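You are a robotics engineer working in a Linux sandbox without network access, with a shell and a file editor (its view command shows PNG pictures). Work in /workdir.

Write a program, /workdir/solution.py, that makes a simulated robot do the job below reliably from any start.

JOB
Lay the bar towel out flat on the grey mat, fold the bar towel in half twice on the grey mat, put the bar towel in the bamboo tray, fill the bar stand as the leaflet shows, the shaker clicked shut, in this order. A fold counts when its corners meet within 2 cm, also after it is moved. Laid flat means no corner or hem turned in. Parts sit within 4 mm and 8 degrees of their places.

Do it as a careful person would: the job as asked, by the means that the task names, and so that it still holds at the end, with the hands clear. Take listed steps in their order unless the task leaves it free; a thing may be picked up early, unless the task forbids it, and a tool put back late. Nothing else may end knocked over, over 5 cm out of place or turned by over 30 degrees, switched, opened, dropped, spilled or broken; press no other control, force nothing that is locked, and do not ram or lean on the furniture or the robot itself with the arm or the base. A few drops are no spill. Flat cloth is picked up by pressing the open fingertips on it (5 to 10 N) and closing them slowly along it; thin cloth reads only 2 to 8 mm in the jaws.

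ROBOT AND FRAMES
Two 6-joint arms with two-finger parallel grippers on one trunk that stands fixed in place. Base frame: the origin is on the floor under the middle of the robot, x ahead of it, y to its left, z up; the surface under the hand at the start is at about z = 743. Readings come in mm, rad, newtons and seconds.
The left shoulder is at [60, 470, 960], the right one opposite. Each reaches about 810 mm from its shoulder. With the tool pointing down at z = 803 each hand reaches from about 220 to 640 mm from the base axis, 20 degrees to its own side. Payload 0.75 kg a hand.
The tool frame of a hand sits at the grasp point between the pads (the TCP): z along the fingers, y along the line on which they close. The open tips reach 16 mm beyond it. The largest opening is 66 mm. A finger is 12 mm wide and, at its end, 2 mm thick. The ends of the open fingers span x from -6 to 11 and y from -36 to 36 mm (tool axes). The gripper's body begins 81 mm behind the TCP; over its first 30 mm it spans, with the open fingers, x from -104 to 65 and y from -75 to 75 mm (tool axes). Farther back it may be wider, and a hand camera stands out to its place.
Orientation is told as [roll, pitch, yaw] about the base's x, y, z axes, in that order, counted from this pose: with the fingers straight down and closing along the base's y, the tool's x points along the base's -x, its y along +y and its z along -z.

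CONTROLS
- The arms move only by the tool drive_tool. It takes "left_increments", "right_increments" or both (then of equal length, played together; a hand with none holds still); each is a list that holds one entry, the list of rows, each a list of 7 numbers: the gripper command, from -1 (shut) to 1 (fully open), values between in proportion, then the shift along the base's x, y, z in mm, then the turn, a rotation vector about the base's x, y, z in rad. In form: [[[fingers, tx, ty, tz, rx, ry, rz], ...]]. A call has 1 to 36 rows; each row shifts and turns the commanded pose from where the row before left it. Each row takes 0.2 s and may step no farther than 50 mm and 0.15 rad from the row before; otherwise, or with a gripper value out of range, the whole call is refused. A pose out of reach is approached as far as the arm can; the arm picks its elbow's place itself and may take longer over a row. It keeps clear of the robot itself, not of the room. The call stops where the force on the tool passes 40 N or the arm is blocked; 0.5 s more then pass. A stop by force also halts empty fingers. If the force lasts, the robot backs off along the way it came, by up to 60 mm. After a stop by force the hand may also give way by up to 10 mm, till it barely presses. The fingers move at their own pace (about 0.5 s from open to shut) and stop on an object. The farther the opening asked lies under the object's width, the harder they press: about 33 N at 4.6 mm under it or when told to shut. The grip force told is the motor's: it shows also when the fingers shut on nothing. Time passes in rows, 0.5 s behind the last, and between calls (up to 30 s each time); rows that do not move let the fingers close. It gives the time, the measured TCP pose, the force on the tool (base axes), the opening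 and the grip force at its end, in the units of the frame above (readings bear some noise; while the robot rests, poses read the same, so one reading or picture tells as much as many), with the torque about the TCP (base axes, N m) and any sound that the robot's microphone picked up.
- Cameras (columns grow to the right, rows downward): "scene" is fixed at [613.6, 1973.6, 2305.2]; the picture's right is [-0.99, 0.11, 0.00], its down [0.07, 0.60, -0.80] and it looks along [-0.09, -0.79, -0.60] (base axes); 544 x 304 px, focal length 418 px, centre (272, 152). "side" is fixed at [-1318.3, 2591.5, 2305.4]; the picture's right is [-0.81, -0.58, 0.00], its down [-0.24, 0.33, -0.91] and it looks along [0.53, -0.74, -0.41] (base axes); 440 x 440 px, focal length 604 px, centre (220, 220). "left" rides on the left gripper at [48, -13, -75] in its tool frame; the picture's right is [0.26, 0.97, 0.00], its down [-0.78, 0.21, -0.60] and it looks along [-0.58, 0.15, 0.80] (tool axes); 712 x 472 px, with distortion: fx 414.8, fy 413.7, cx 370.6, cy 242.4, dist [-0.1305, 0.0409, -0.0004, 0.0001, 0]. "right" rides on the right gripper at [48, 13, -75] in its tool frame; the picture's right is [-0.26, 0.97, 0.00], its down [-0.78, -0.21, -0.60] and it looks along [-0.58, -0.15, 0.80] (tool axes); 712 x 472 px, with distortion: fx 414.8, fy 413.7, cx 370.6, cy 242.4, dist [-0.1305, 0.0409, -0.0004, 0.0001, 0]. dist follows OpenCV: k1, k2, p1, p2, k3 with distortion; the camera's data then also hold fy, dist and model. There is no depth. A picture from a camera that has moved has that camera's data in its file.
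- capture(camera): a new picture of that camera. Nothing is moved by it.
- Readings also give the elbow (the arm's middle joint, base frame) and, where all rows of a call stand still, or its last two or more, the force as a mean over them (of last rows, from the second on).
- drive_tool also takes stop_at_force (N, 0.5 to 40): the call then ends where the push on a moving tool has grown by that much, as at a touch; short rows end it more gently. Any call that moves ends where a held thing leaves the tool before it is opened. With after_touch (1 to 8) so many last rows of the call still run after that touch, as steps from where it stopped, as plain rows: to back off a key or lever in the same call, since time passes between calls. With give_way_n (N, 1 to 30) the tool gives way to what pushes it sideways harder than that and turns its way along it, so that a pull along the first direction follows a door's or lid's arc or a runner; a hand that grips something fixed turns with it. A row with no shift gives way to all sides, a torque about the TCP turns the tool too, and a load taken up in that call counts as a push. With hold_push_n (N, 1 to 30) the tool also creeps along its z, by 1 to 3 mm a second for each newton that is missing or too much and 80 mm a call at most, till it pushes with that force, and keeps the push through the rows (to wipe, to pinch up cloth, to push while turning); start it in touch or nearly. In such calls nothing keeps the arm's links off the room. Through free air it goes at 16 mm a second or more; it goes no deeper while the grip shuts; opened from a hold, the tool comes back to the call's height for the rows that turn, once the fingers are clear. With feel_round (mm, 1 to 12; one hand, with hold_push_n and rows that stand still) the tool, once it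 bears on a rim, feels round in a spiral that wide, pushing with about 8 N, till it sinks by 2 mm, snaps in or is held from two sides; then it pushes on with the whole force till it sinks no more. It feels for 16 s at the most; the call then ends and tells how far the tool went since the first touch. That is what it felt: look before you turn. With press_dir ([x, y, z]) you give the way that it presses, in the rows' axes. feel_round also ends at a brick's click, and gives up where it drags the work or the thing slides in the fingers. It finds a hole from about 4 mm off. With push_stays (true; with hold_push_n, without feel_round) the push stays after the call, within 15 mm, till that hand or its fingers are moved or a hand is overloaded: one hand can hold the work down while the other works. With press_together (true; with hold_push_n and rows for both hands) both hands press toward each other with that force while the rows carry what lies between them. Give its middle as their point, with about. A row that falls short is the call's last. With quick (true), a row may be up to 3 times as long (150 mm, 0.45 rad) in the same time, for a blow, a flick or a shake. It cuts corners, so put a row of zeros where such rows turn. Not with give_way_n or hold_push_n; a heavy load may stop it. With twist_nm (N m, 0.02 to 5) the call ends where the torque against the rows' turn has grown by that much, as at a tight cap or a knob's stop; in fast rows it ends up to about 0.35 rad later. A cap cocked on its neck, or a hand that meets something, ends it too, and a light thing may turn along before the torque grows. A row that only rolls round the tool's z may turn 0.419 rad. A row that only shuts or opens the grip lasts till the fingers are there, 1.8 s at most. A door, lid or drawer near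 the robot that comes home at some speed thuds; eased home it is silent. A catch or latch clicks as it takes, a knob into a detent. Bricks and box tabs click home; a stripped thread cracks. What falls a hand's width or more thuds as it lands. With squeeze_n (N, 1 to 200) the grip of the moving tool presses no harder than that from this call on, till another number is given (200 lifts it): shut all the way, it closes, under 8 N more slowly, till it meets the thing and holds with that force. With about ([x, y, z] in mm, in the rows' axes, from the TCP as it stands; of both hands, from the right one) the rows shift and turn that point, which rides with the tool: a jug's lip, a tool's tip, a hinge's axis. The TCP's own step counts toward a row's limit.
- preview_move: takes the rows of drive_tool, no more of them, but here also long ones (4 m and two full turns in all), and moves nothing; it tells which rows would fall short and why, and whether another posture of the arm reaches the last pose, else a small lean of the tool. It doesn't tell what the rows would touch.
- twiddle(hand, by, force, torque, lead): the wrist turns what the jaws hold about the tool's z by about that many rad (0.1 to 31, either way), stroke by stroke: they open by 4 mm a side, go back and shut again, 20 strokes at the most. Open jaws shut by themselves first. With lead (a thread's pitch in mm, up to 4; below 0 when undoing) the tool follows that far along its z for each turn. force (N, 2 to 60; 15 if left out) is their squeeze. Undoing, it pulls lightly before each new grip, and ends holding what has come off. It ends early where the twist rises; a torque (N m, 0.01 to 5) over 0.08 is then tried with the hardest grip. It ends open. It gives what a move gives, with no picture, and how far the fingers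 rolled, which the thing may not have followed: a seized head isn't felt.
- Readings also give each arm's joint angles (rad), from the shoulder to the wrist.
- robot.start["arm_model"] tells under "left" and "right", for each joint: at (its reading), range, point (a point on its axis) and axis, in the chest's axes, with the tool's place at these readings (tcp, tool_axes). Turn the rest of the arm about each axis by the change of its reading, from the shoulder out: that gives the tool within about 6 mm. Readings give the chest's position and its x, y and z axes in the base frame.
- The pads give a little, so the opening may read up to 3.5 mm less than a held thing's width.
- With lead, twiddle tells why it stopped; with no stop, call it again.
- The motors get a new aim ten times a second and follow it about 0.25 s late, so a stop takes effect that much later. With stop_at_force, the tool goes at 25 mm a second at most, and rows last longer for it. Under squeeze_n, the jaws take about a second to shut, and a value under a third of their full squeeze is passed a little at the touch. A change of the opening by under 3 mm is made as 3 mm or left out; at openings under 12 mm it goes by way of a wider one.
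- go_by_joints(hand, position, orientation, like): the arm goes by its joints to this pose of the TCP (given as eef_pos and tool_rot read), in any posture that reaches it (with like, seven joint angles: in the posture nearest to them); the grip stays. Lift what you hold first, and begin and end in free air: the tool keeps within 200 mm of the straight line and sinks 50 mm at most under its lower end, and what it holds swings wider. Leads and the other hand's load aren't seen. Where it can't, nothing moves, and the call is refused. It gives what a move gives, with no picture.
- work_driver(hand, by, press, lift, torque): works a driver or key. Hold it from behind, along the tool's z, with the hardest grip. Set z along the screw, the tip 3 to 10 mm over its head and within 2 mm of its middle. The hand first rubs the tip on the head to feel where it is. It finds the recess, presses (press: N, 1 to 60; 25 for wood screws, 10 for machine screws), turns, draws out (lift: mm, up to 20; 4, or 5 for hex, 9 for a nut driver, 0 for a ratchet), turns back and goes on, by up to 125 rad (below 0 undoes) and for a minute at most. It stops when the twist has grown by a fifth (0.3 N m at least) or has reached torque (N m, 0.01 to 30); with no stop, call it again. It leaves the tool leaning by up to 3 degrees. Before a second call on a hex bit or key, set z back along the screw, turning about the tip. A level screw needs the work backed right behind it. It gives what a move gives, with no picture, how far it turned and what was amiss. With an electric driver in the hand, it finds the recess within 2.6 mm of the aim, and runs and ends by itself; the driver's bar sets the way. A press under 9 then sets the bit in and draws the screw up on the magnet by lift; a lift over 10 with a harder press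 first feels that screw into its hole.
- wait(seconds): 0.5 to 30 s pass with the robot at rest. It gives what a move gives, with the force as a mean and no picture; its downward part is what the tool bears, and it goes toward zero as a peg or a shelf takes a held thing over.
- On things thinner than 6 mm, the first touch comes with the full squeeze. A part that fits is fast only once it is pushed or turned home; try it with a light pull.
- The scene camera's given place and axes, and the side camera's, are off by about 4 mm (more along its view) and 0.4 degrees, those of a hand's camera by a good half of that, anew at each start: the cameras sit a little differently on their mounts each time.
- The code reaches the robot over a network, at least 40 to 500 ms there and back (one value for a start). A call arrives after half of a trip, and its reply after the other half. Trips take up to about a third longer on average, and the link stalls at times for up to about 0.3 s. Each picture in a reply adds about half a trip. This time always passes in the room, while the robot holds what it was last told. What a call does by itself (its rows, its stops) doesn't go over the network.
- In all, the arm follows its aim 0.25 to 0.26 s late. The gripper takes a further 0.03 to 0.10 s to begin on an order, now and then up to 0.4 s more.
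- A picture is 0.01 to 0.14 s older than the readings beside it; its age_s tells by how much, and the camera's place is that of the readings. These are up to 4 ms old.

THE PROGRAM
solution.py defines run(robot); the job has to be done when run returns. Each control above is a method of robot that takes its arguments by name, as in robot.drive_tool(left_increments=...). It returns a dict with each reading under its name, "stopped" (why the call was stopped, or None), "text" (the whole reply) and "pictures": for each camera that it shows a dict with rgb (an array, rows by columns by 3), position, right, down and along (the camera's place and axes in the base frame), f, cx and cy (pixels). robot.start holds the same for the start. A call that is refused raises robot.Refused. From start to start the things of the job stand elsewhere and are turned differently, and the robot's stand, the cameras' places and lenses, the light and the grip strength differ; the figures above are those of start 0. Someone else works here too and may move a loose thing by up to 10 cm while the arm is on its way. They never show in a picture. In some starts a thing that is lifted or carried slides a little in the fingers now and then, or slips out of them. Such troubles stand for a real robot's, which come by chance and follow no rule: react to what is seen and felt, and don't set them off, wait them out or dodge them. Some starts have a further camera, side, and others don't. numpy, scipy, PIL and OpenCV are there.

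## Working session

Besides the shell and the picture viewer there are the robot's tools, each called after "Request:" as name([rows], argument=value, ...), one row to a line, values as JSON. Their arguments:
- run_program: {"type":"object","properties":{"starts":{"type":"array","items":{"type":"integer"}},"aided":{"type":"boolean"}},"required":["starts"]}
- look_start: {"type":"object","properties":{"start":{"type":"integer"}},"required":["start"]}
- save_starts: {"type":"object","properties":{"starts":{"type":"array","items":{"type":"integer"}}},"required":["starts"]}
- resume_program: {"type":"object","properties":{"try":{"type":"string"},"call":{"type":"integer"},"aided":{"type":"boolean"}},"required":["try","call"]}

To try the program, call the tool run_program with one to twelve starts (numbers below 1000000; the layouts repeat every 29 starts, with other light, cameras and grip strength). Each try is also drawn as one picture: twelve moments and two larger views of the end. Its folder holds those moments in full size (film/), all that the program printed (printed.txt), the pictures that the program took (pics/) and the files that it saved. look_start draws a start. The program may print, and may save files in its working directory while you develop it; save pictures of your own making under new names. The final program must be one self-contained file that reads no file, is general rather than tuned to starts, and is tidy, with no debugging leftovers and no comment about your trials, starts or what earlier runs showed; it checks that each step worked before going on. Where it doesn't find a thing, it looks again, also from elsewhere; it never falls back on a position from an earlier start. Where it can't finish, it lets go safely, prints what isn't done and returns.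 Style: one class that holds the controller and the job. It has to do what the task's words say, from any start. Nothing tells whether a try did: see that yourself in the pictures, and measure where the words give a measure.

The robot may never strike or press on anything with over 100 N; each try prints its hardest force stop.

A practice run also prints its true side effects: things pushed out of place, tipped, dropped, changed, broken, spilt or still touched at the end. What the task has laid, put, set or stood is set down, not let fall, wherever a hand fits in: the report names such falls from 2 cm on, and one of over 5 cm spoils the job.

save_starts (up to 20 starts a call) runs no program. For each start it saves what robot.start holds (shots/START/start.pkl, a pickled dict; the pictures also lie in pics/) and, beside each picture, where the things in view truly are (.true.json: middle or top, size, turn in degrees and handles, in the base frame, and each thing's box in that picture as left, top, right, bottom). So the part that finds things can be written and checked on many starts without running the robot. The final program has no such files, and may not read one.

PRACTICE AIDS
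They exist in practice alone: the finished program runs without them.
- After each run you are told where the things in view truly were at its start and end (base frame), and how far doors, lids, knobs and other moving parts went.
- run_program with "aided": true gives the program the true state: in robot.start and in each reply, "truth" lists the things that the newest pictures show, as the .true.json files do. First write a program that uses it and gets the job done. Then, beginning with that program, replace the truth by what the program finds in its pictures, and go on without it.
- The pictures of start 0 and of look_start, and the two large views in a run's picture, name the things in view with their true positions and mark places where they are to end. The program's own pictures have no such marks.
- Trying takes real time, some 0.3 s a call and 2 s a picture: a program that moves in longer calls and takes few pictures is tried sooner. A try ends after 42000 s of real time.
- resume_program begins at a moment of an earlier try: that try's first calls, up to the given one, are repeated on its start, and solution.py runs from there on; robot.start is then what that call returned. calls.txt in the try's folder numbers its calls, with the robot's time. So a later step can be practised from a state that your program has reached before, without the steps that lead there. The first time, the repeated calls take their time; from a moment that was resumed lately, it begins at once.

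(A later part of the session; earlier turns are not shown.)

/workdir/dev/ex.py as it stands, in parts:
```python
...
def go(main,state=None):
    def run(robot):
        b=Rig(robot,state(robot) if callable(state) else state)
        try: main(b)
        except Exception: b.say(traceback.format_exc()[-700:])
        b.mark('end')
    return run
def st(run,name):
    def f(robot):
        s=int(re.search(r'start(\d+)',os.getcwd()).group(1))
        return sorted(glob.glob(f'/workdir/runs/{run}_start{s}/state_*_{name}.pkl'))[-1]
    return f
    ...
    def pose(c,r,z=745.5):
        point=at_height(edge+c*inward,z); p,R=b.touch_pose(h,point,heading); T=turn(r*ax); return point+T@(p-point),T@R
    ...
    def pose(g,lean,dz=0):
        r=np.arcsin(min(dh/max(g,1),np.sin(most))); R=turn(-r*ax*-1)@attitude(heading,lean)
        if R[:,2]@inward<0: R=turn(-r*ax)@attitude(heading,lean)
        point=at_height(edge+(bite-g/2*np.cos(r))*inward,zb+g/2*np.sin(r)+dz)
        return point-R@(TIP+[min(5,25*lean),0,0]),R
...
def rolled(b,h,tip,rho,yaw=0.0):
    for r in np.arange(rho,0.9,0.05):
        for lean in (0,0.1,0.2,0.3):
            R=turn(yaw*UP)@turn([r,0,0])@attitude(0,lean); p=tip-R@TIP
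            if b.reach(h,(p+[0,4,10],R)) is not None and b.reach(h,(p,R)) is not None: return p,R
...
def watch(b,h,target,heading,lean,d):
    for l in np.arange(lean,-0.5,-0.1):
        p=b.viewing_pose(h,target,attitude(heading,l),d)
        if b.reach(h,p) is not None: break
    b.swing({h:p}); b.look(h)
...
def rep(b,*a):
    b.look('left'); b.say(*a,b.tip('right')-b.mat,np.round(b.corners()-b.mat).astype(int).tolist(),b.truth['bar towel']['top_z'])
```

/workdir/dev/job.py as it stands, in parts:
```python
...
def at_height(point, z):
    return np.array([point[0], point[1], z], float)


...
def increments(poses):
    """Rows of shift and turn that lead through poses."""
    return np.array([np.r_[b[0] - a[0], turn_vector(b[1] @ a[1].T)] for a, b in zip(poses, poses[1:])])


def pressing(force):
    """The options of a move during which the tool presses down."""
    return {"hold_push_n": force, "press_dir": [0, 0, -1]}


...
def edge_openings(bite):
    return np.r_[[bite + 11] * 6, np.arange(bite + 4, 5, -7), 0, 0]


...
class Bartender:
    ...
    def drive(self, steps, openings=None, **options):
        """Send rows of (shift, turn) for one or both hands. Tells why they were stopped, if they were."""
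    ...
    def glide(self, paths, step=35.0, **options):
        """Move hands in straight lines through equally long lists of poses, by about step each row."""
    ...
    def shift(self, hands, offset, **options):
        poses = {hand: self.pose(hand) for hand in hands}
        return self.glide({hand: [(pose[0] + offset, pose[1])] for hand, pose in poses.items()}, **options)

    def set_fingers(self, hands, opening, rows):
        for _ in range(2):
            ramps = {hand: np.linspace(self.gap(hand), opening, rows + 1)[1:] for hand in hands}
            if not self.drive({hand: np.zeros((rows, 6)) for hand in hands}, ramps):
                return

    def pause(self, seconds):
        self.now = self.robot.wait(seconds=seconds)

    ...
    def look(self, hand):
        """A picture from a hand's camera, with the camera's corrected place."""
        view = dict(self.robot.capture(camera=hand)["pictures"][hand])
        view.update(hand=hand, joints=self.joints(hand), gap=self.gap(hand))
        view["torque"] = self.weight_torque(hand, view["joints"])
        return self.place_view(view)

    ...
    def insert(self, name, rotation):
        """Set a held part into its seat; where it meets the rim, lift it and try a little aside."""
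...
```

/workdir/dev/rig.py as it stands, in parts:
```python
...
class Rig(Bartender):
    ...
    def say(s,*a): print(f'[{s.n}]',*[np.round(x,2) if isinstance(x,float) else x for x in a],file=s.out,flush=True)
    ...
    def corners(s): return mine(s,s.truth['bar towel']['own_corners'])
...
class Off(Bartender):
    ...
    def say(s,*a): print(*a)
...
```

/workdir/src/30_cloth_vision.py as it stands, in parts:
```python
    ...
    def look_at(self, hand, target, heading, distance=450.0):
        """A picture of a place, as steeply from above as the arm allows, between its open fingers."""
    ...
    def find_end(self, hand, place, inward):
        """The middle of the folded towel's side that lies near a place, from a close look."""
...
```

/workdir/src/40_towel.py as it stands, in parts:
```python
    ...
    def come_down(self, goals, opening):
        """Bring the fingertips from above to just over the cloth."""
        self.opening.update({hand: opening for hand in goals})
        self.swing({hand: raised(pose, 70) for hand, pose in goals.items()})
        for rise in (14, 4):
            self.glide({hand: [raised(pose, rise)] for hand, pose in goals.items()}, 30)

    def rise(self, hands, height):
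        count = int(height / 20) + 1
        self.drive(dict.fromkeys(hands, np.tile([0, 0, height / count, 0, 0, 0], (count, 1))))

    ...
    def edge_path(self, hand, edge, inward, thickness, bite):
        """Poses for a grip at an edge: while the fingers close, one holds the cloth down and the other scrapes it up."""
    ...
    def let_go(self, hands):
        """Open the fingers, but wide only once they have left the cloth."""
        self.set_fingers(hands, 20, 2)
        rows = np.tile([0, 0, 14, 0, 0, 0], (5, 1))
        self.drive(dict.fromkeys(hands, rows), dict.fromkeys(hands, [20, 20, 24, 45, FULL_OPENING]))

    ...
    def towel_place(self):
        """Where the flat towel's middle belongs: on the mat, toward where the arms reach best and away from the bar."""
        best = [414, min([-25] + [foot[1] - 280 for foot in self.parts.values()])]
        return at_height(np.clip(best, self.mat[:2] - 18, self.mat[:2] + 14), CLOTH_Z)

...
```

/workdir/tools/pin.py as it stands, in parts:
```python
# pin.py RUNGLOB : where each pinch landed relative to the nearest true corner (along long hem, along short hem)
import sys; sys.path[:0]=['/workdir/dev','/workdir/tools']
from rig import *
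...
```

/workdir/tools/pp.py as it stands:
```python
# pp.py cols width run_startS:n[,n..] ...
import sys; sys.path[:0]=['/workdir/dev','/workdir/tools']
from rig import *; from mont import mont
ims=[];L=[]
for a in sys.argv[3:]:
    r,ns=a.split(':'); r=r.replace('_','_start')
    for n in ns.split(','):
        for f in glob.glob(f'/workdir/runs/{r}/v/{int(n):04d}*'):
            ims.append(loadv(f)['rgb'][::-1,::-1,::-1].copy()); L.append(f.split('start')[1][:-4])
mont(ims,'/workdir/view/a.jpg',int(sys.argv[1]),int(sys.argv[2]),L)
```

Request:
resume_program(try="051_start1", call=147, aided=true)

```text
start 1: the program ran to its end; ended at 284 s after 15 calls; force stops 0; side effects: none; picture: runs/056_start1/film.png
truly, at the start (base frame, mm): bar towel middle [650.0, -393.0, 761.0], its own corners [[687.0, -448.0, 741.0], [747.0, -376.0, 745.0], [728.0, -349.0, 749.0], [567.0, -476.0, 741.0]], 19% lying open; grey mat top [456.0, -30.0, 743.0], turned -90.0 degrees; towel tray top [389.0, -443.0, 746.0], turned -94.0 degrees; bamboo bar stand middle [540.0, 317.0, 755.0], turned -4.0 degrees; gold shaker tin middle [551.0, 453.0, 790.0], turned -63.0 degrees; gold jigger middle [271.0, 284.0, 777.0], turned -27.0 degrees; small bitters bottle middle [371.0, 284.0, 785.0], turned 106.0 degrees; wooden muddler middle [351.0, 413.0, 802.0], turned -104.0 degrees; gold strainer dome middle [380.0, 490.0, 764.0], turned -163.0 degrees; gold shaker cap middle [298.0, 353.0, 751.0], turned 153.0 degrees; bamboo tray middle [389.0, -443.0, 751.0], turned -94.0 degrees
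truly, at the end (base frame, mm): bar towel middle [387.0, -95.0, 751.0], its own corners [[430.0, 12.0, 753.0], [447.0, -51.0, 744.0], [441.0, -50.0, 762.0], [440.0, -35.0, 761.0]], 25% lying open; grey mat top [456.0, -30.0, 743.0], turned -90.0 degrees; towel tray top [389.0, -443.0, 746.0], turned -94.0 degrees; bamboo bar stand middle [540.0, 317.0, 755.0], turned -4.0 degrees; gold shaker tin middle [551.0, 453.0, 790.0], turned -63.0 degrees; gold jigger middle [271.0, 284.0, 777.0], turned -27.0 degrees; small bitters bottle middle [371.0, 284.0, 785.0], turned 106.0 degrees; wooden muddler middle [351.0, 413.0, 802.0], turned -104.0 degrees; gold strainer dome middle [380.0, 490.0, 764.0], turned -163.0 degrees; gold shaker cap middle [298.0, 353.0, 751.0], turned 153.0 degrees; leaflet middle [771.0, 246.0, 873.0], turned -91.0 degrees; bamboo tray middle [389.0, -443.0, 751.0], turned -94.0 degrees
```

```bash
cd /workdir && cut -c1-170 runs/056*/out.txt | head -12
```

```text
[132] [ 0.  -0.4 -0.9]
[134] low [-63.5 -72.7   5.2] [[-6, -31, 3], [-9, -22, 2], [-27, -111, 19], [-10, -86, 23]] 785.0
[136] open [-61.1 -77.7   9.4] [[-2, -29, 2], [-9, -21, 2], [-19, -111, 15], [-8, -81, 20]] 772.0
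[138] 20 [-53.7 -58.8   9.2] [[6, -18, 1], [-9, -21, 1], [-10, -96, 10], [-1, -72, 21]] 773.0
[140] 40 [-59.9 -33.8   9.7] [[-5, 14, 3], [-9, -21, 1], [-9, -65, 10], [-3, -46, 21]] 775.0
[142] 60 [-71.5 -12.8   8.5] [[-17, 34, 13], [-9, -21, 1], [-14, -39, 12], [-10, -21, 22]] 774.0
[145] end [-82.9  -7.6  54.3] [[-26, 42, 10], [-9, -21, 1], [-15, -20, 19], [-16, -5, 18]] 773.0
[145] MARK end t 284.2
```

```bash
cd /workdir && cat > solution.py <<'EOF'
import sys; sys.path.insert(0,'/workdir/dev')
from ex import *
def main(b):
    b.opening['right']=0; R=['right']
    watch(b,'left',b.tip('right')+[40,0,0],-2.1,0.8,330); t=b.tip('right')
    for k in (0,1): b.glide({'right':[b.rolled(t+[8,-20,13],-0.45)]},10)
    rep(b,'low'); t=b.tip('right')
    b.set_fingers(R,28,3); rep(b,'open')
    for d in (20,40,60):
        b.glide({'right':[b.rolled(t+[0,d,d/10],-0.45)]},10); rep(b,d)
    b.rise(R,60); b.pause(2); rep(b,'end')
run=go(main,st('049','f1'))
EOF
```

```text
(no output)
```

Request:
resume_program(try="051_start1", call=147, aided=true)

```text
start 1: the program ran to its end; ended at 281 s after 16 calls; force stops 0; side effects: none; picture: runs/057_start1/film.png
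truly, at the start (base frame, mm): bar towel middle [650.0, -393.0, 761.0], its own corners [[687.0, -448.0, 741.0], [747.0, -376.0, 745.0], [728.0, -349.0, 749.0], [567.0, -476.0, 741.0]], 19% lying open; grey mat top [456.0, -30.0, 743.0], turned -90.0 degrees; towel tray top [389.0, -443.0, 746.0], turned -94.0 degrees; bamboo bar stand middle [540.0, 317.0, 755.0], turned -4.0 degrees; gold shaker tin middle [551.0, 453.0, 790.0], turned -63.0 degrees; gold jigger middle [271.0, 284.0, 777.0], turned -27.0 degrees; small bitters bottle middle [371.0, 284.0, 785.0], turned 106.0 degrees; wooden muddler middle [351.0, 413.0, 802.0], turned -104.0 degrees; gold strainer dome middle [380.0, 490.0, 764.0], turned -163.0 degrees; gold shaker cap middle [298.0, 353.0, 751.0], turned 153.0 degrees; bamboo tray middle [389.0, -443.0, 751.0], turned -94.0 degrees
truly, at the end (base frame, mm): bar towel middle [390.0, -143.0, 749.0], its own corners [[454.0, -56.0, 745.0], [447.0, -51.0, 745.0], [445.0, -137.0, 759.0], [446.0, -127.0, 754.0]], 25% lying open; grey mat top [456.0, -30.0, 743.0], turned -90.0 degrees; towel tray top [389.0, -443.0, 746.0], turned -94.0 degrees; bamboo bar stand middle [540.0, 317.0, 755.0], turned -4.0 degrees; gold shaker tin middle [551.0, 453.0, 790.0], turned -63.0 degrees; gold jigger middle [271.0, 284.0, 777.0], turned -27.0 degrees; small bitters bottle middle [371.0, 284.0, 785.0], turned 106.0 degrees; wooden muddler middle [351.0, 413.0, 802.0], turned -104.0 degrees; gold strainer dome middle [380.0, 490.0, 764.0], turned -163.0 degrees; gold shaker cap middle [298.0, 353.0, 751.0], turned 153.0 degrees; leaflet middle [771.0, 246.0, 873.0], turned -91.0 degrees; bamboo tray middle [389.0, -443.0, 751.0], turned -94.0 degrees
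```

```bash
cd /workdir && cut -c1-170 runs/057*/out.txt | head -12
```

```text
[135] low [-65.4 -82.   30.7] [[-2, -26, 2], [-9, -21, 2], [-12, -108, 41], [-12, -96, 50]] 804.0
[137] open [-64.6 -82.1  32.4] [[-2, -26, 2], [-9, -21, 2], [-11, -109, 16], [-10, -99, 13]] 778.0
[139] 20 [-66.8 -60.   32.6] [[-2, -26, 2], [-9, -21, 2], [-11, -107, 16], [-10, -97, 11]] 776.0
[141] 40 [-66.8 -41.4  34.5] [[-2, -26, 2], [-9, -21, 2], [-11, -107, 16], [-10, -97, 11]] 776.0
[143] 60 [-66.1 -23.   37.5] [[-2, -26, 2], [-9, -21, 2], [-11, -107, 16], [-10, -97, 11]] 776.0
[146] end [-67.6 -27.   74.6] [[-2, -26, 2], [-9, -21, 2], [-11, -107, 16], [-10, -97, 11]] 776.0
[146] MARK end t 280.3
```

```bash
cd /workdir && cat > solution.py <<'EOF'
import sys; sys.path.insert(0,'/workdir/dev')
from ex import *
def main(b):
    b.opening['right']=0; R=['right']
    watch(b,'left',b.tip('right')+[40,0,0],-2.1,0.8,330); t=b.tip('right')
    for k in (0,1): b.glide({'right':[b.rolled(t+[8,-20,2],-0.45)]},10)
    rep(b,'low'); t=b.tip('right'); b.look('right')
    b.drive({'right':np.zeros((2,6))},{'right':14}); rep(b,'open'); b.look('right')
    for d in (15,30,45):
        b.glide({'right':[b.rolled(t+[0,d,d/10],-0.45)]},10); rep(b,d); b.look('right')
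    b.rise(R,60); b.pause(2); rep(b,'end'); b.look('right')
run=go(main,st('049','f1'))
EOF
```

```text
(no output)
```

Request:
resume_program(try="051_start1", call=147, aided=true)

```text
start 1: the program ran to its end; ended at 281 s after 22 calls; force stops 0; side effects: bar towel is still touched; picture: runs/058_start1/film.png
truly, at the start (base frame, mm): bar towel middle [650.0, -393.0, 761.0], its own corners [[687.0, -448.0, 741.0], [747.0, -376.0, 745.0], [728.0, -349.0, 749.0], [567.0, -476.0, 741.0]], 19% lying open; grey mat top [456.0, -30.0, 743.0], turned -90.0 degrees; towel tray top [389.0, -443.0, 746.0], turned -94.0 degrees; bamboo bar stand middle [540.0, 317.0, 755.0], turned -4.0 degrees; gold shaker tin middle [551.0, 453.0, 790.0], turned -63.0 degrees; gold jigger middle [271.0, 284.0, 777.0], turned -27.0 degrees; small bitters bottle middle [371.0, 284.0, 785.0], turned 106.0 degrees; wooden muddler middle [351.0, 413.0, 802.0], turned -104.0 degrees; gold strainer dome middle [380.0, 490.0, 764.0], turned -163.0 degrees; gold shaker cap middle [298.0, 353.0, 751.0], turned 153.0 degrees; bamboo tray middle [389.0, -443.0, 751.0], turned -94.0 degrees
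truly, at the end (base frame, mm): bar towel middle [390.0, -130.0, 755.0], its own corners [[458.0, -58.0, 744.0], [447.0, -51.0, 744.0], [443.0, -112.0, 758.0], [437.0, -99.0, 788.0]], 24% lying open; grey mat top [456.0, -30.0, 743.0], turned -90.0 degrees; towel tray top [389.0, -443.0, 746.0], turned -94.0 degrees; bamboo bar stand middle [540.0, 317.0, 755.0], turned -4.0 degrees; gold shaker tin middle [551.0, 453.0, 790.0], turned -63.0 degrees; gold jigger middle [271.0, 284.0, 777.0], turned -27.0 degrees; small bitters bottle middle [371.0, 284.0, 785.0], turned 106.0 degrees; wooden muddler middle [351.0, 413.0, 802.0], turned -104.0 degrees; gold strainer dome middle [380.0, 490.0, 764.0], turned -163.0 degrees; gold shaker cap middle [298.0, 353.0, 751.0], turned 153.0 degrees; leaflet middle [771.0, 246.0, 873.0], turned -91.0 degrees; bamboo tray middle [389.0, -443.0, 751.0], turned -94.0 degrees
```

```bash
cd /workdir && cut -c1-170 runs/058*/out.txt | head -12; python3 tools/pp.py 3 480 058_1:$(ls runs/058_start1/v | grep right | cut -c1-4 | paste -sd,)
```

```text
[135] low [-64.4 -86.   12.2] [[7, -36, 1], [-9, -22, 2], [-20, -119, 30], [-9, -97, 26]] 787.0
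[138] open [-63.4 -87.5  13.4] [[7, -36, 1], [-9, -22, 2], [-16, -120, 23], [-7, -92, 25]] 780.0
[141] 15 [-64.8 -69.2  12.6] [[7, -36, 1], [-9, -22, 2], [-16, -97, 38], [-12, -86, 26]] 781.0
[144] 30 [-64.9 -56.4  15.4] [[7, -34, 1], [-9, -21, 1], [-15, -85, 42], [-13, -80, 28]] 786.0
[147] 45 [-64.1 -39.1  17.1] [[4, -30, 1], [-9, -21, 1], [-14, -64, 46], [-13, -63, 32]] 789.0
[151] end [-66.5 -42.8  53.8] [[2, -28, 1], [-9, -21, 1], [-13, -82, 15], [-19, -69, 45]] 813.0
[152] MARK end t 280.3
```

View /workdir/view/a.jpg

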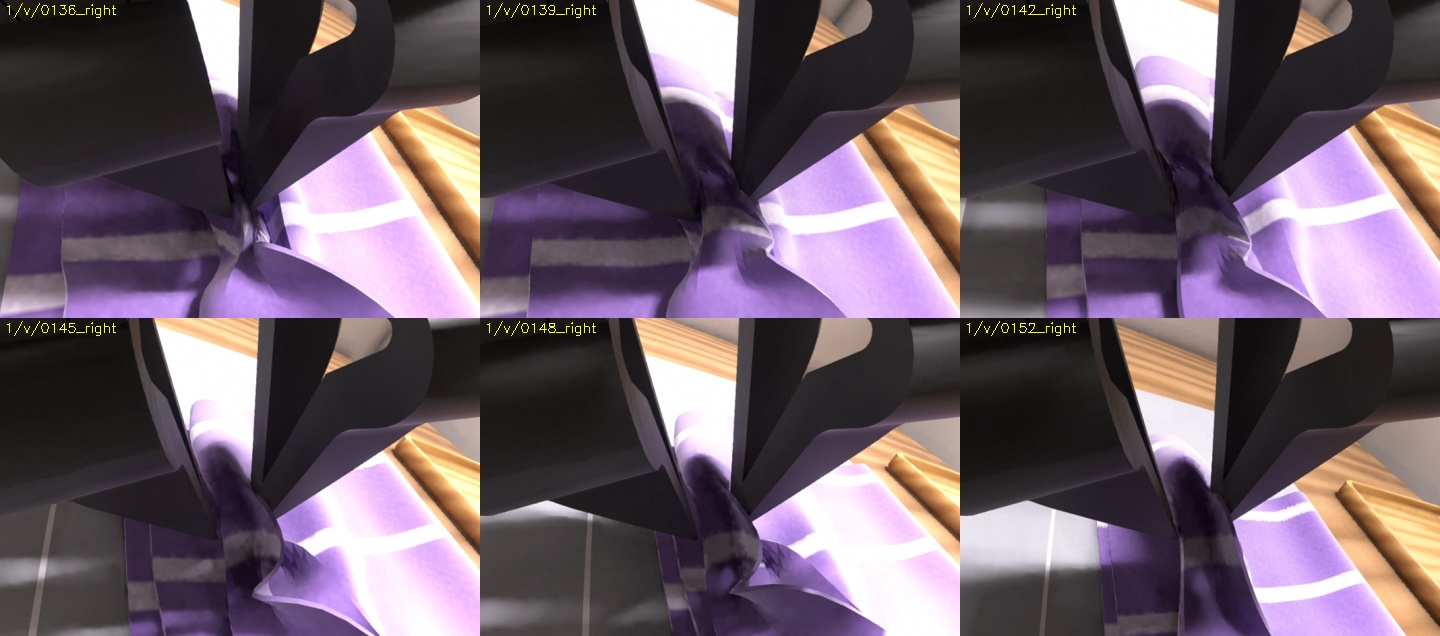

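```bash
cd /workdir; cat >> dev/ex.py <<'EOF'
def two2(b,h,along,bite,thick,force,mid=False):
    import job
    s=SIDE[h]; job.PINCH_FORCE=force
    b.look_at(h,b.towel_place()+[-30,s*170,0],-s*1.3,280)
    C=b.corners(); I=np.argsort(-s*C[:,1])[:2]; I=I[np.argsort(C[I,2])]; inward=np.array([0.,-s,0])
    e=b.find_end(h,at_height(C[I].mean(0)-[68,0,0],744),inward)+[68-along,0,0]
    path=b.edge_path(h,e,inward,thick,bite); op=edge_openings(bite); inc=increments(path)
    b.come_down({h:path[0]},op[0])
    if mid:
        b.drive({h:inc[:8]},{h:op[1:9]},**pressing(force)); b.look(h); inc=inc[8:]; op=op[8:]
    b.drive({h:inc},{h:op[1:]},**pressing(force)); z=b.tip(h)-e-bite*inward
    if b.now['stopped']: b.set_fingers([h],0,3)
    p=b.pose(h); b.rise([h],30); b.shift([h],35*UP,step=20); b.look(h); D=b.corners()
    b.say('TEST',h[0],along,bite,thick,force,'pre',(C[I[0]]-C[I[1]]).round(),z,'gap',b.gap(h),(D[I]-b.tip(h)).round().astype(int).tolist())
    b.glide({h:[(p[0]+[0,s*(bite-12),8],p[1])]},20); b.let_go([h])
EOF
cat > solution.py <<'EOF'
import sys; sys.path.insert(0,'/workdir/dev')
from ex import *
def main(b):
    for a in ((68,26,3.5,6.5,True),(68,26,2,6.5,True),(68,26,5,10,True),(51,26,3.5,10),(68,30,3.5,3),(60,30,4.5,6.5)):
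        for h in HANDS: two2(b,h,*a)
run=go(main,st('049','f1'))
EOF
```

```text
(no output)
```

Request:
resume_program(try="049_start1", call=130, aided=true)

```text
start 1: the program ran to its end; ended at 502 s after 180 calls; force stops 0; side effects: none; picture: runs/059_start1/film.png
truly, at the start (base frame, mm): bar towel middle [650.0, -393.0, 761.0], its own corners [[687.0, -448.0, 741.0], [747.0, -376.0, 745.0], [728.0, -349.0, 749.0], [567.0, -476.0, 741.0]], 19% lying open; grey mat top [456.0, -30.0, 743.0], turned -90.0 degrees; towel tray top [389.0, -443.0, 746.0], turned -94.0 degrees; bamboo bar stand middle [540.0, 317.0, 755.0], turned -4.0 degrees; gold shaker tin middle [551.0, 453.0, 790.0], turned -63.0 degrees; gold jigger middle [271.0, 284.0, 777.0], turned -27.0 degrees; small bitters bottle middle [371.0, 284.0, 785.0], turned 106.0 degrees; wooden muddler middle [351.0, 413.0, 802.0], turned -104.0 degrees; gold strainer dome middle [380.0, 490.0, 764.0], turned -163.0 degrees; gold shaker cap middle [298.0, 353.0, 751.0], turned 153.0 degrees; bamboo tray middle [389.0, -443.0, 751.0], turned -94.0 degrees
truly, at the end (base frame, mm): bar towel middle [404.0, -32.0, 746.0], its own corners [[475.0, 151.0, 747.0], [471.0, 157.0, 744.0], [456.0, -220.0, 748.0], [464.0, -221.0, 750.0]], 50% lying open; grey mat top [456.0, -30.0, 743.0], turned -90.0 degrees; towel tray top [389.0, -443.0, 746.0], turned -94.0 degrees; bamboo bar stand middle [540.0, 317.0, 755.0], turned -4.0 degrees; gold shaker tin middle [551.0, 453.0, 790.0], turned -63.0 degrees; gold jigger middle [271.0, 284.0, 777.0], turned -27.0 degrees; small bitters bottle middle [371.0, 284.0, 785.0], turned 106.0 degrees; wooden muddler middle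 [351.0, 413.0, 802.0], turned -104.0 degrees; gold strainer dome middle [380.0, 490.0, 764.0], turned -163.0 degrees; gold shaker cap middle [298.0, 353.0, 751.0], turned 153.0 degrees; bamboo tray middle [389.0, -443.0, 751.0], turned -94.0 degrees; leaflet middle [771.0, 246.0, 873.0], turned -91.0 degrees
```

```bash
cd /workdir && cut -c1-170 runs/059*/out.txt | head -22; python3 - <<'EOF'
import re,os
ns=[int(m) for m in re.findall(r'\[(\d+)\] TEST',open('/workdir/runs/059_start1/out.txt').read())][:6]
os.system('python3 tools/pp.py 4 420 059_1:'+','.join(f'{n-4},{n}' for n in ns))
EOF
```

```text
[143] TEST l 68 26 3.5 6.5 pre [-9.  3. -2.] [ 7.8 -0.2  2.4] gap 2.6 [[43, 21, -11], [51, 19, -15]]
[159] TEST r 68 26 3.5 6.5 pre [-3. -3. -1.] [ 1.5 -9.8  1.2] gap 2.6 [[61, -8, 1], [64, -10, 5]]
[175] TEST l 68 26 2 6.5 pre [-7.  6. -1.] [5.1 3.2 0.8] gap 2.6 [[51, 16, 4], [60, 17, 3]]
[191] TEST r 68 26 2 6.5 pre [-1. -4. -1.] [ 7.4 -5.3  1. ] gap 2.3 [[56, -19, -16], [63, -15, 3]]
[207] TEST l 68 26 5 10 pre [-7.  8. -2.] [8.2 1.9 3. ] gap 2.3 [[54, 12, 1], [62, 8, 2]]
[223] TEST r 68 26 5 10 pre [10. -2.  0.] [ 1.2 -5.9  0.2] gap 2.6 [[62, -19, 3], [60, -16, 0]]
[237] TEST l 51 26 3.5 10 pre [-4.  5. -4.] [2.7 8.4 0.6] gap 2.0 [[43, 13, 4], [48, 8, 9]]
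[251] TEST r 51 26 3.5 10 pre [-6. -1. -1.] [ 8.8 -4.2  1.7] gap 2.6 [[28, -17, -3], [33, -24, -1]]
[265] TEST l 68 30 3.5 3 pre [-7. 12. -1.] [5.  4.8 1.1] gap 2.6 [[52, 12, 12], [62, -2, 20]]
[279] TEST r 68 30 3.5 3 pre [-7.  1. -1.] [ 4.2 -4.   0.9] gap 2.6 [[52, -10, 15], [57, -17, 24]]
[293] TEST l 60 30 4.5 6.5 pre [-6.  7. -2.] [0.2 7.5 0.5] gap 2.0 [[50, 8, 12], [59, 5, 12]]
[307] TEST r 60 30 4.5 6.5 pre [-7. -0. -2.] [ 2.5 -1.1  1.3] gap 2.3 [[45, -10, 14], [53, -17, 25]]
[310] MARK end t 501.9
```

View /workdir/view/a.jpg

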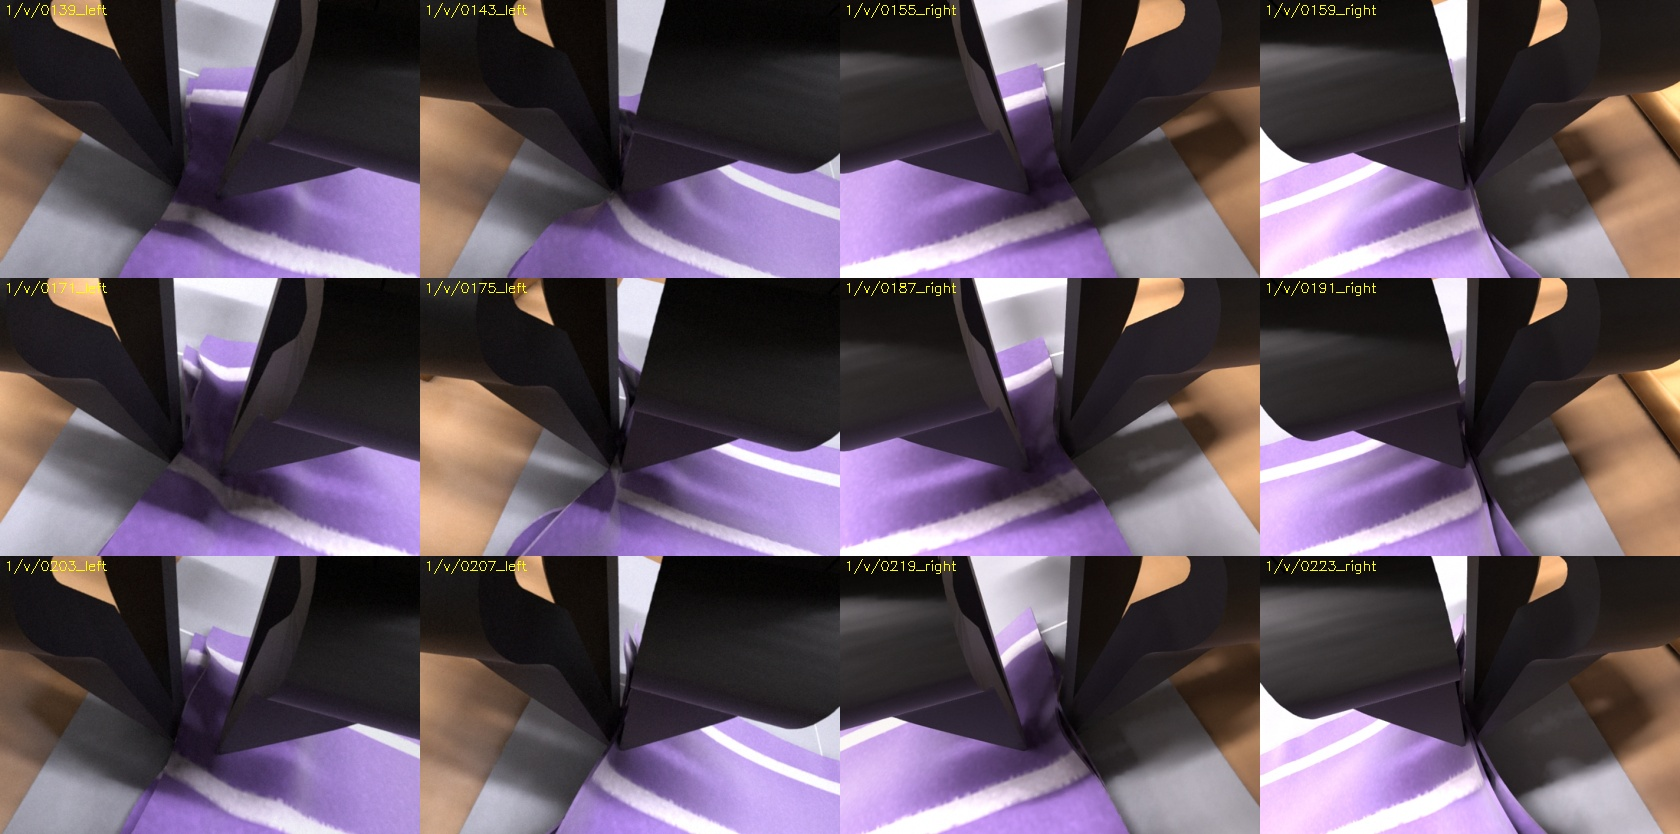

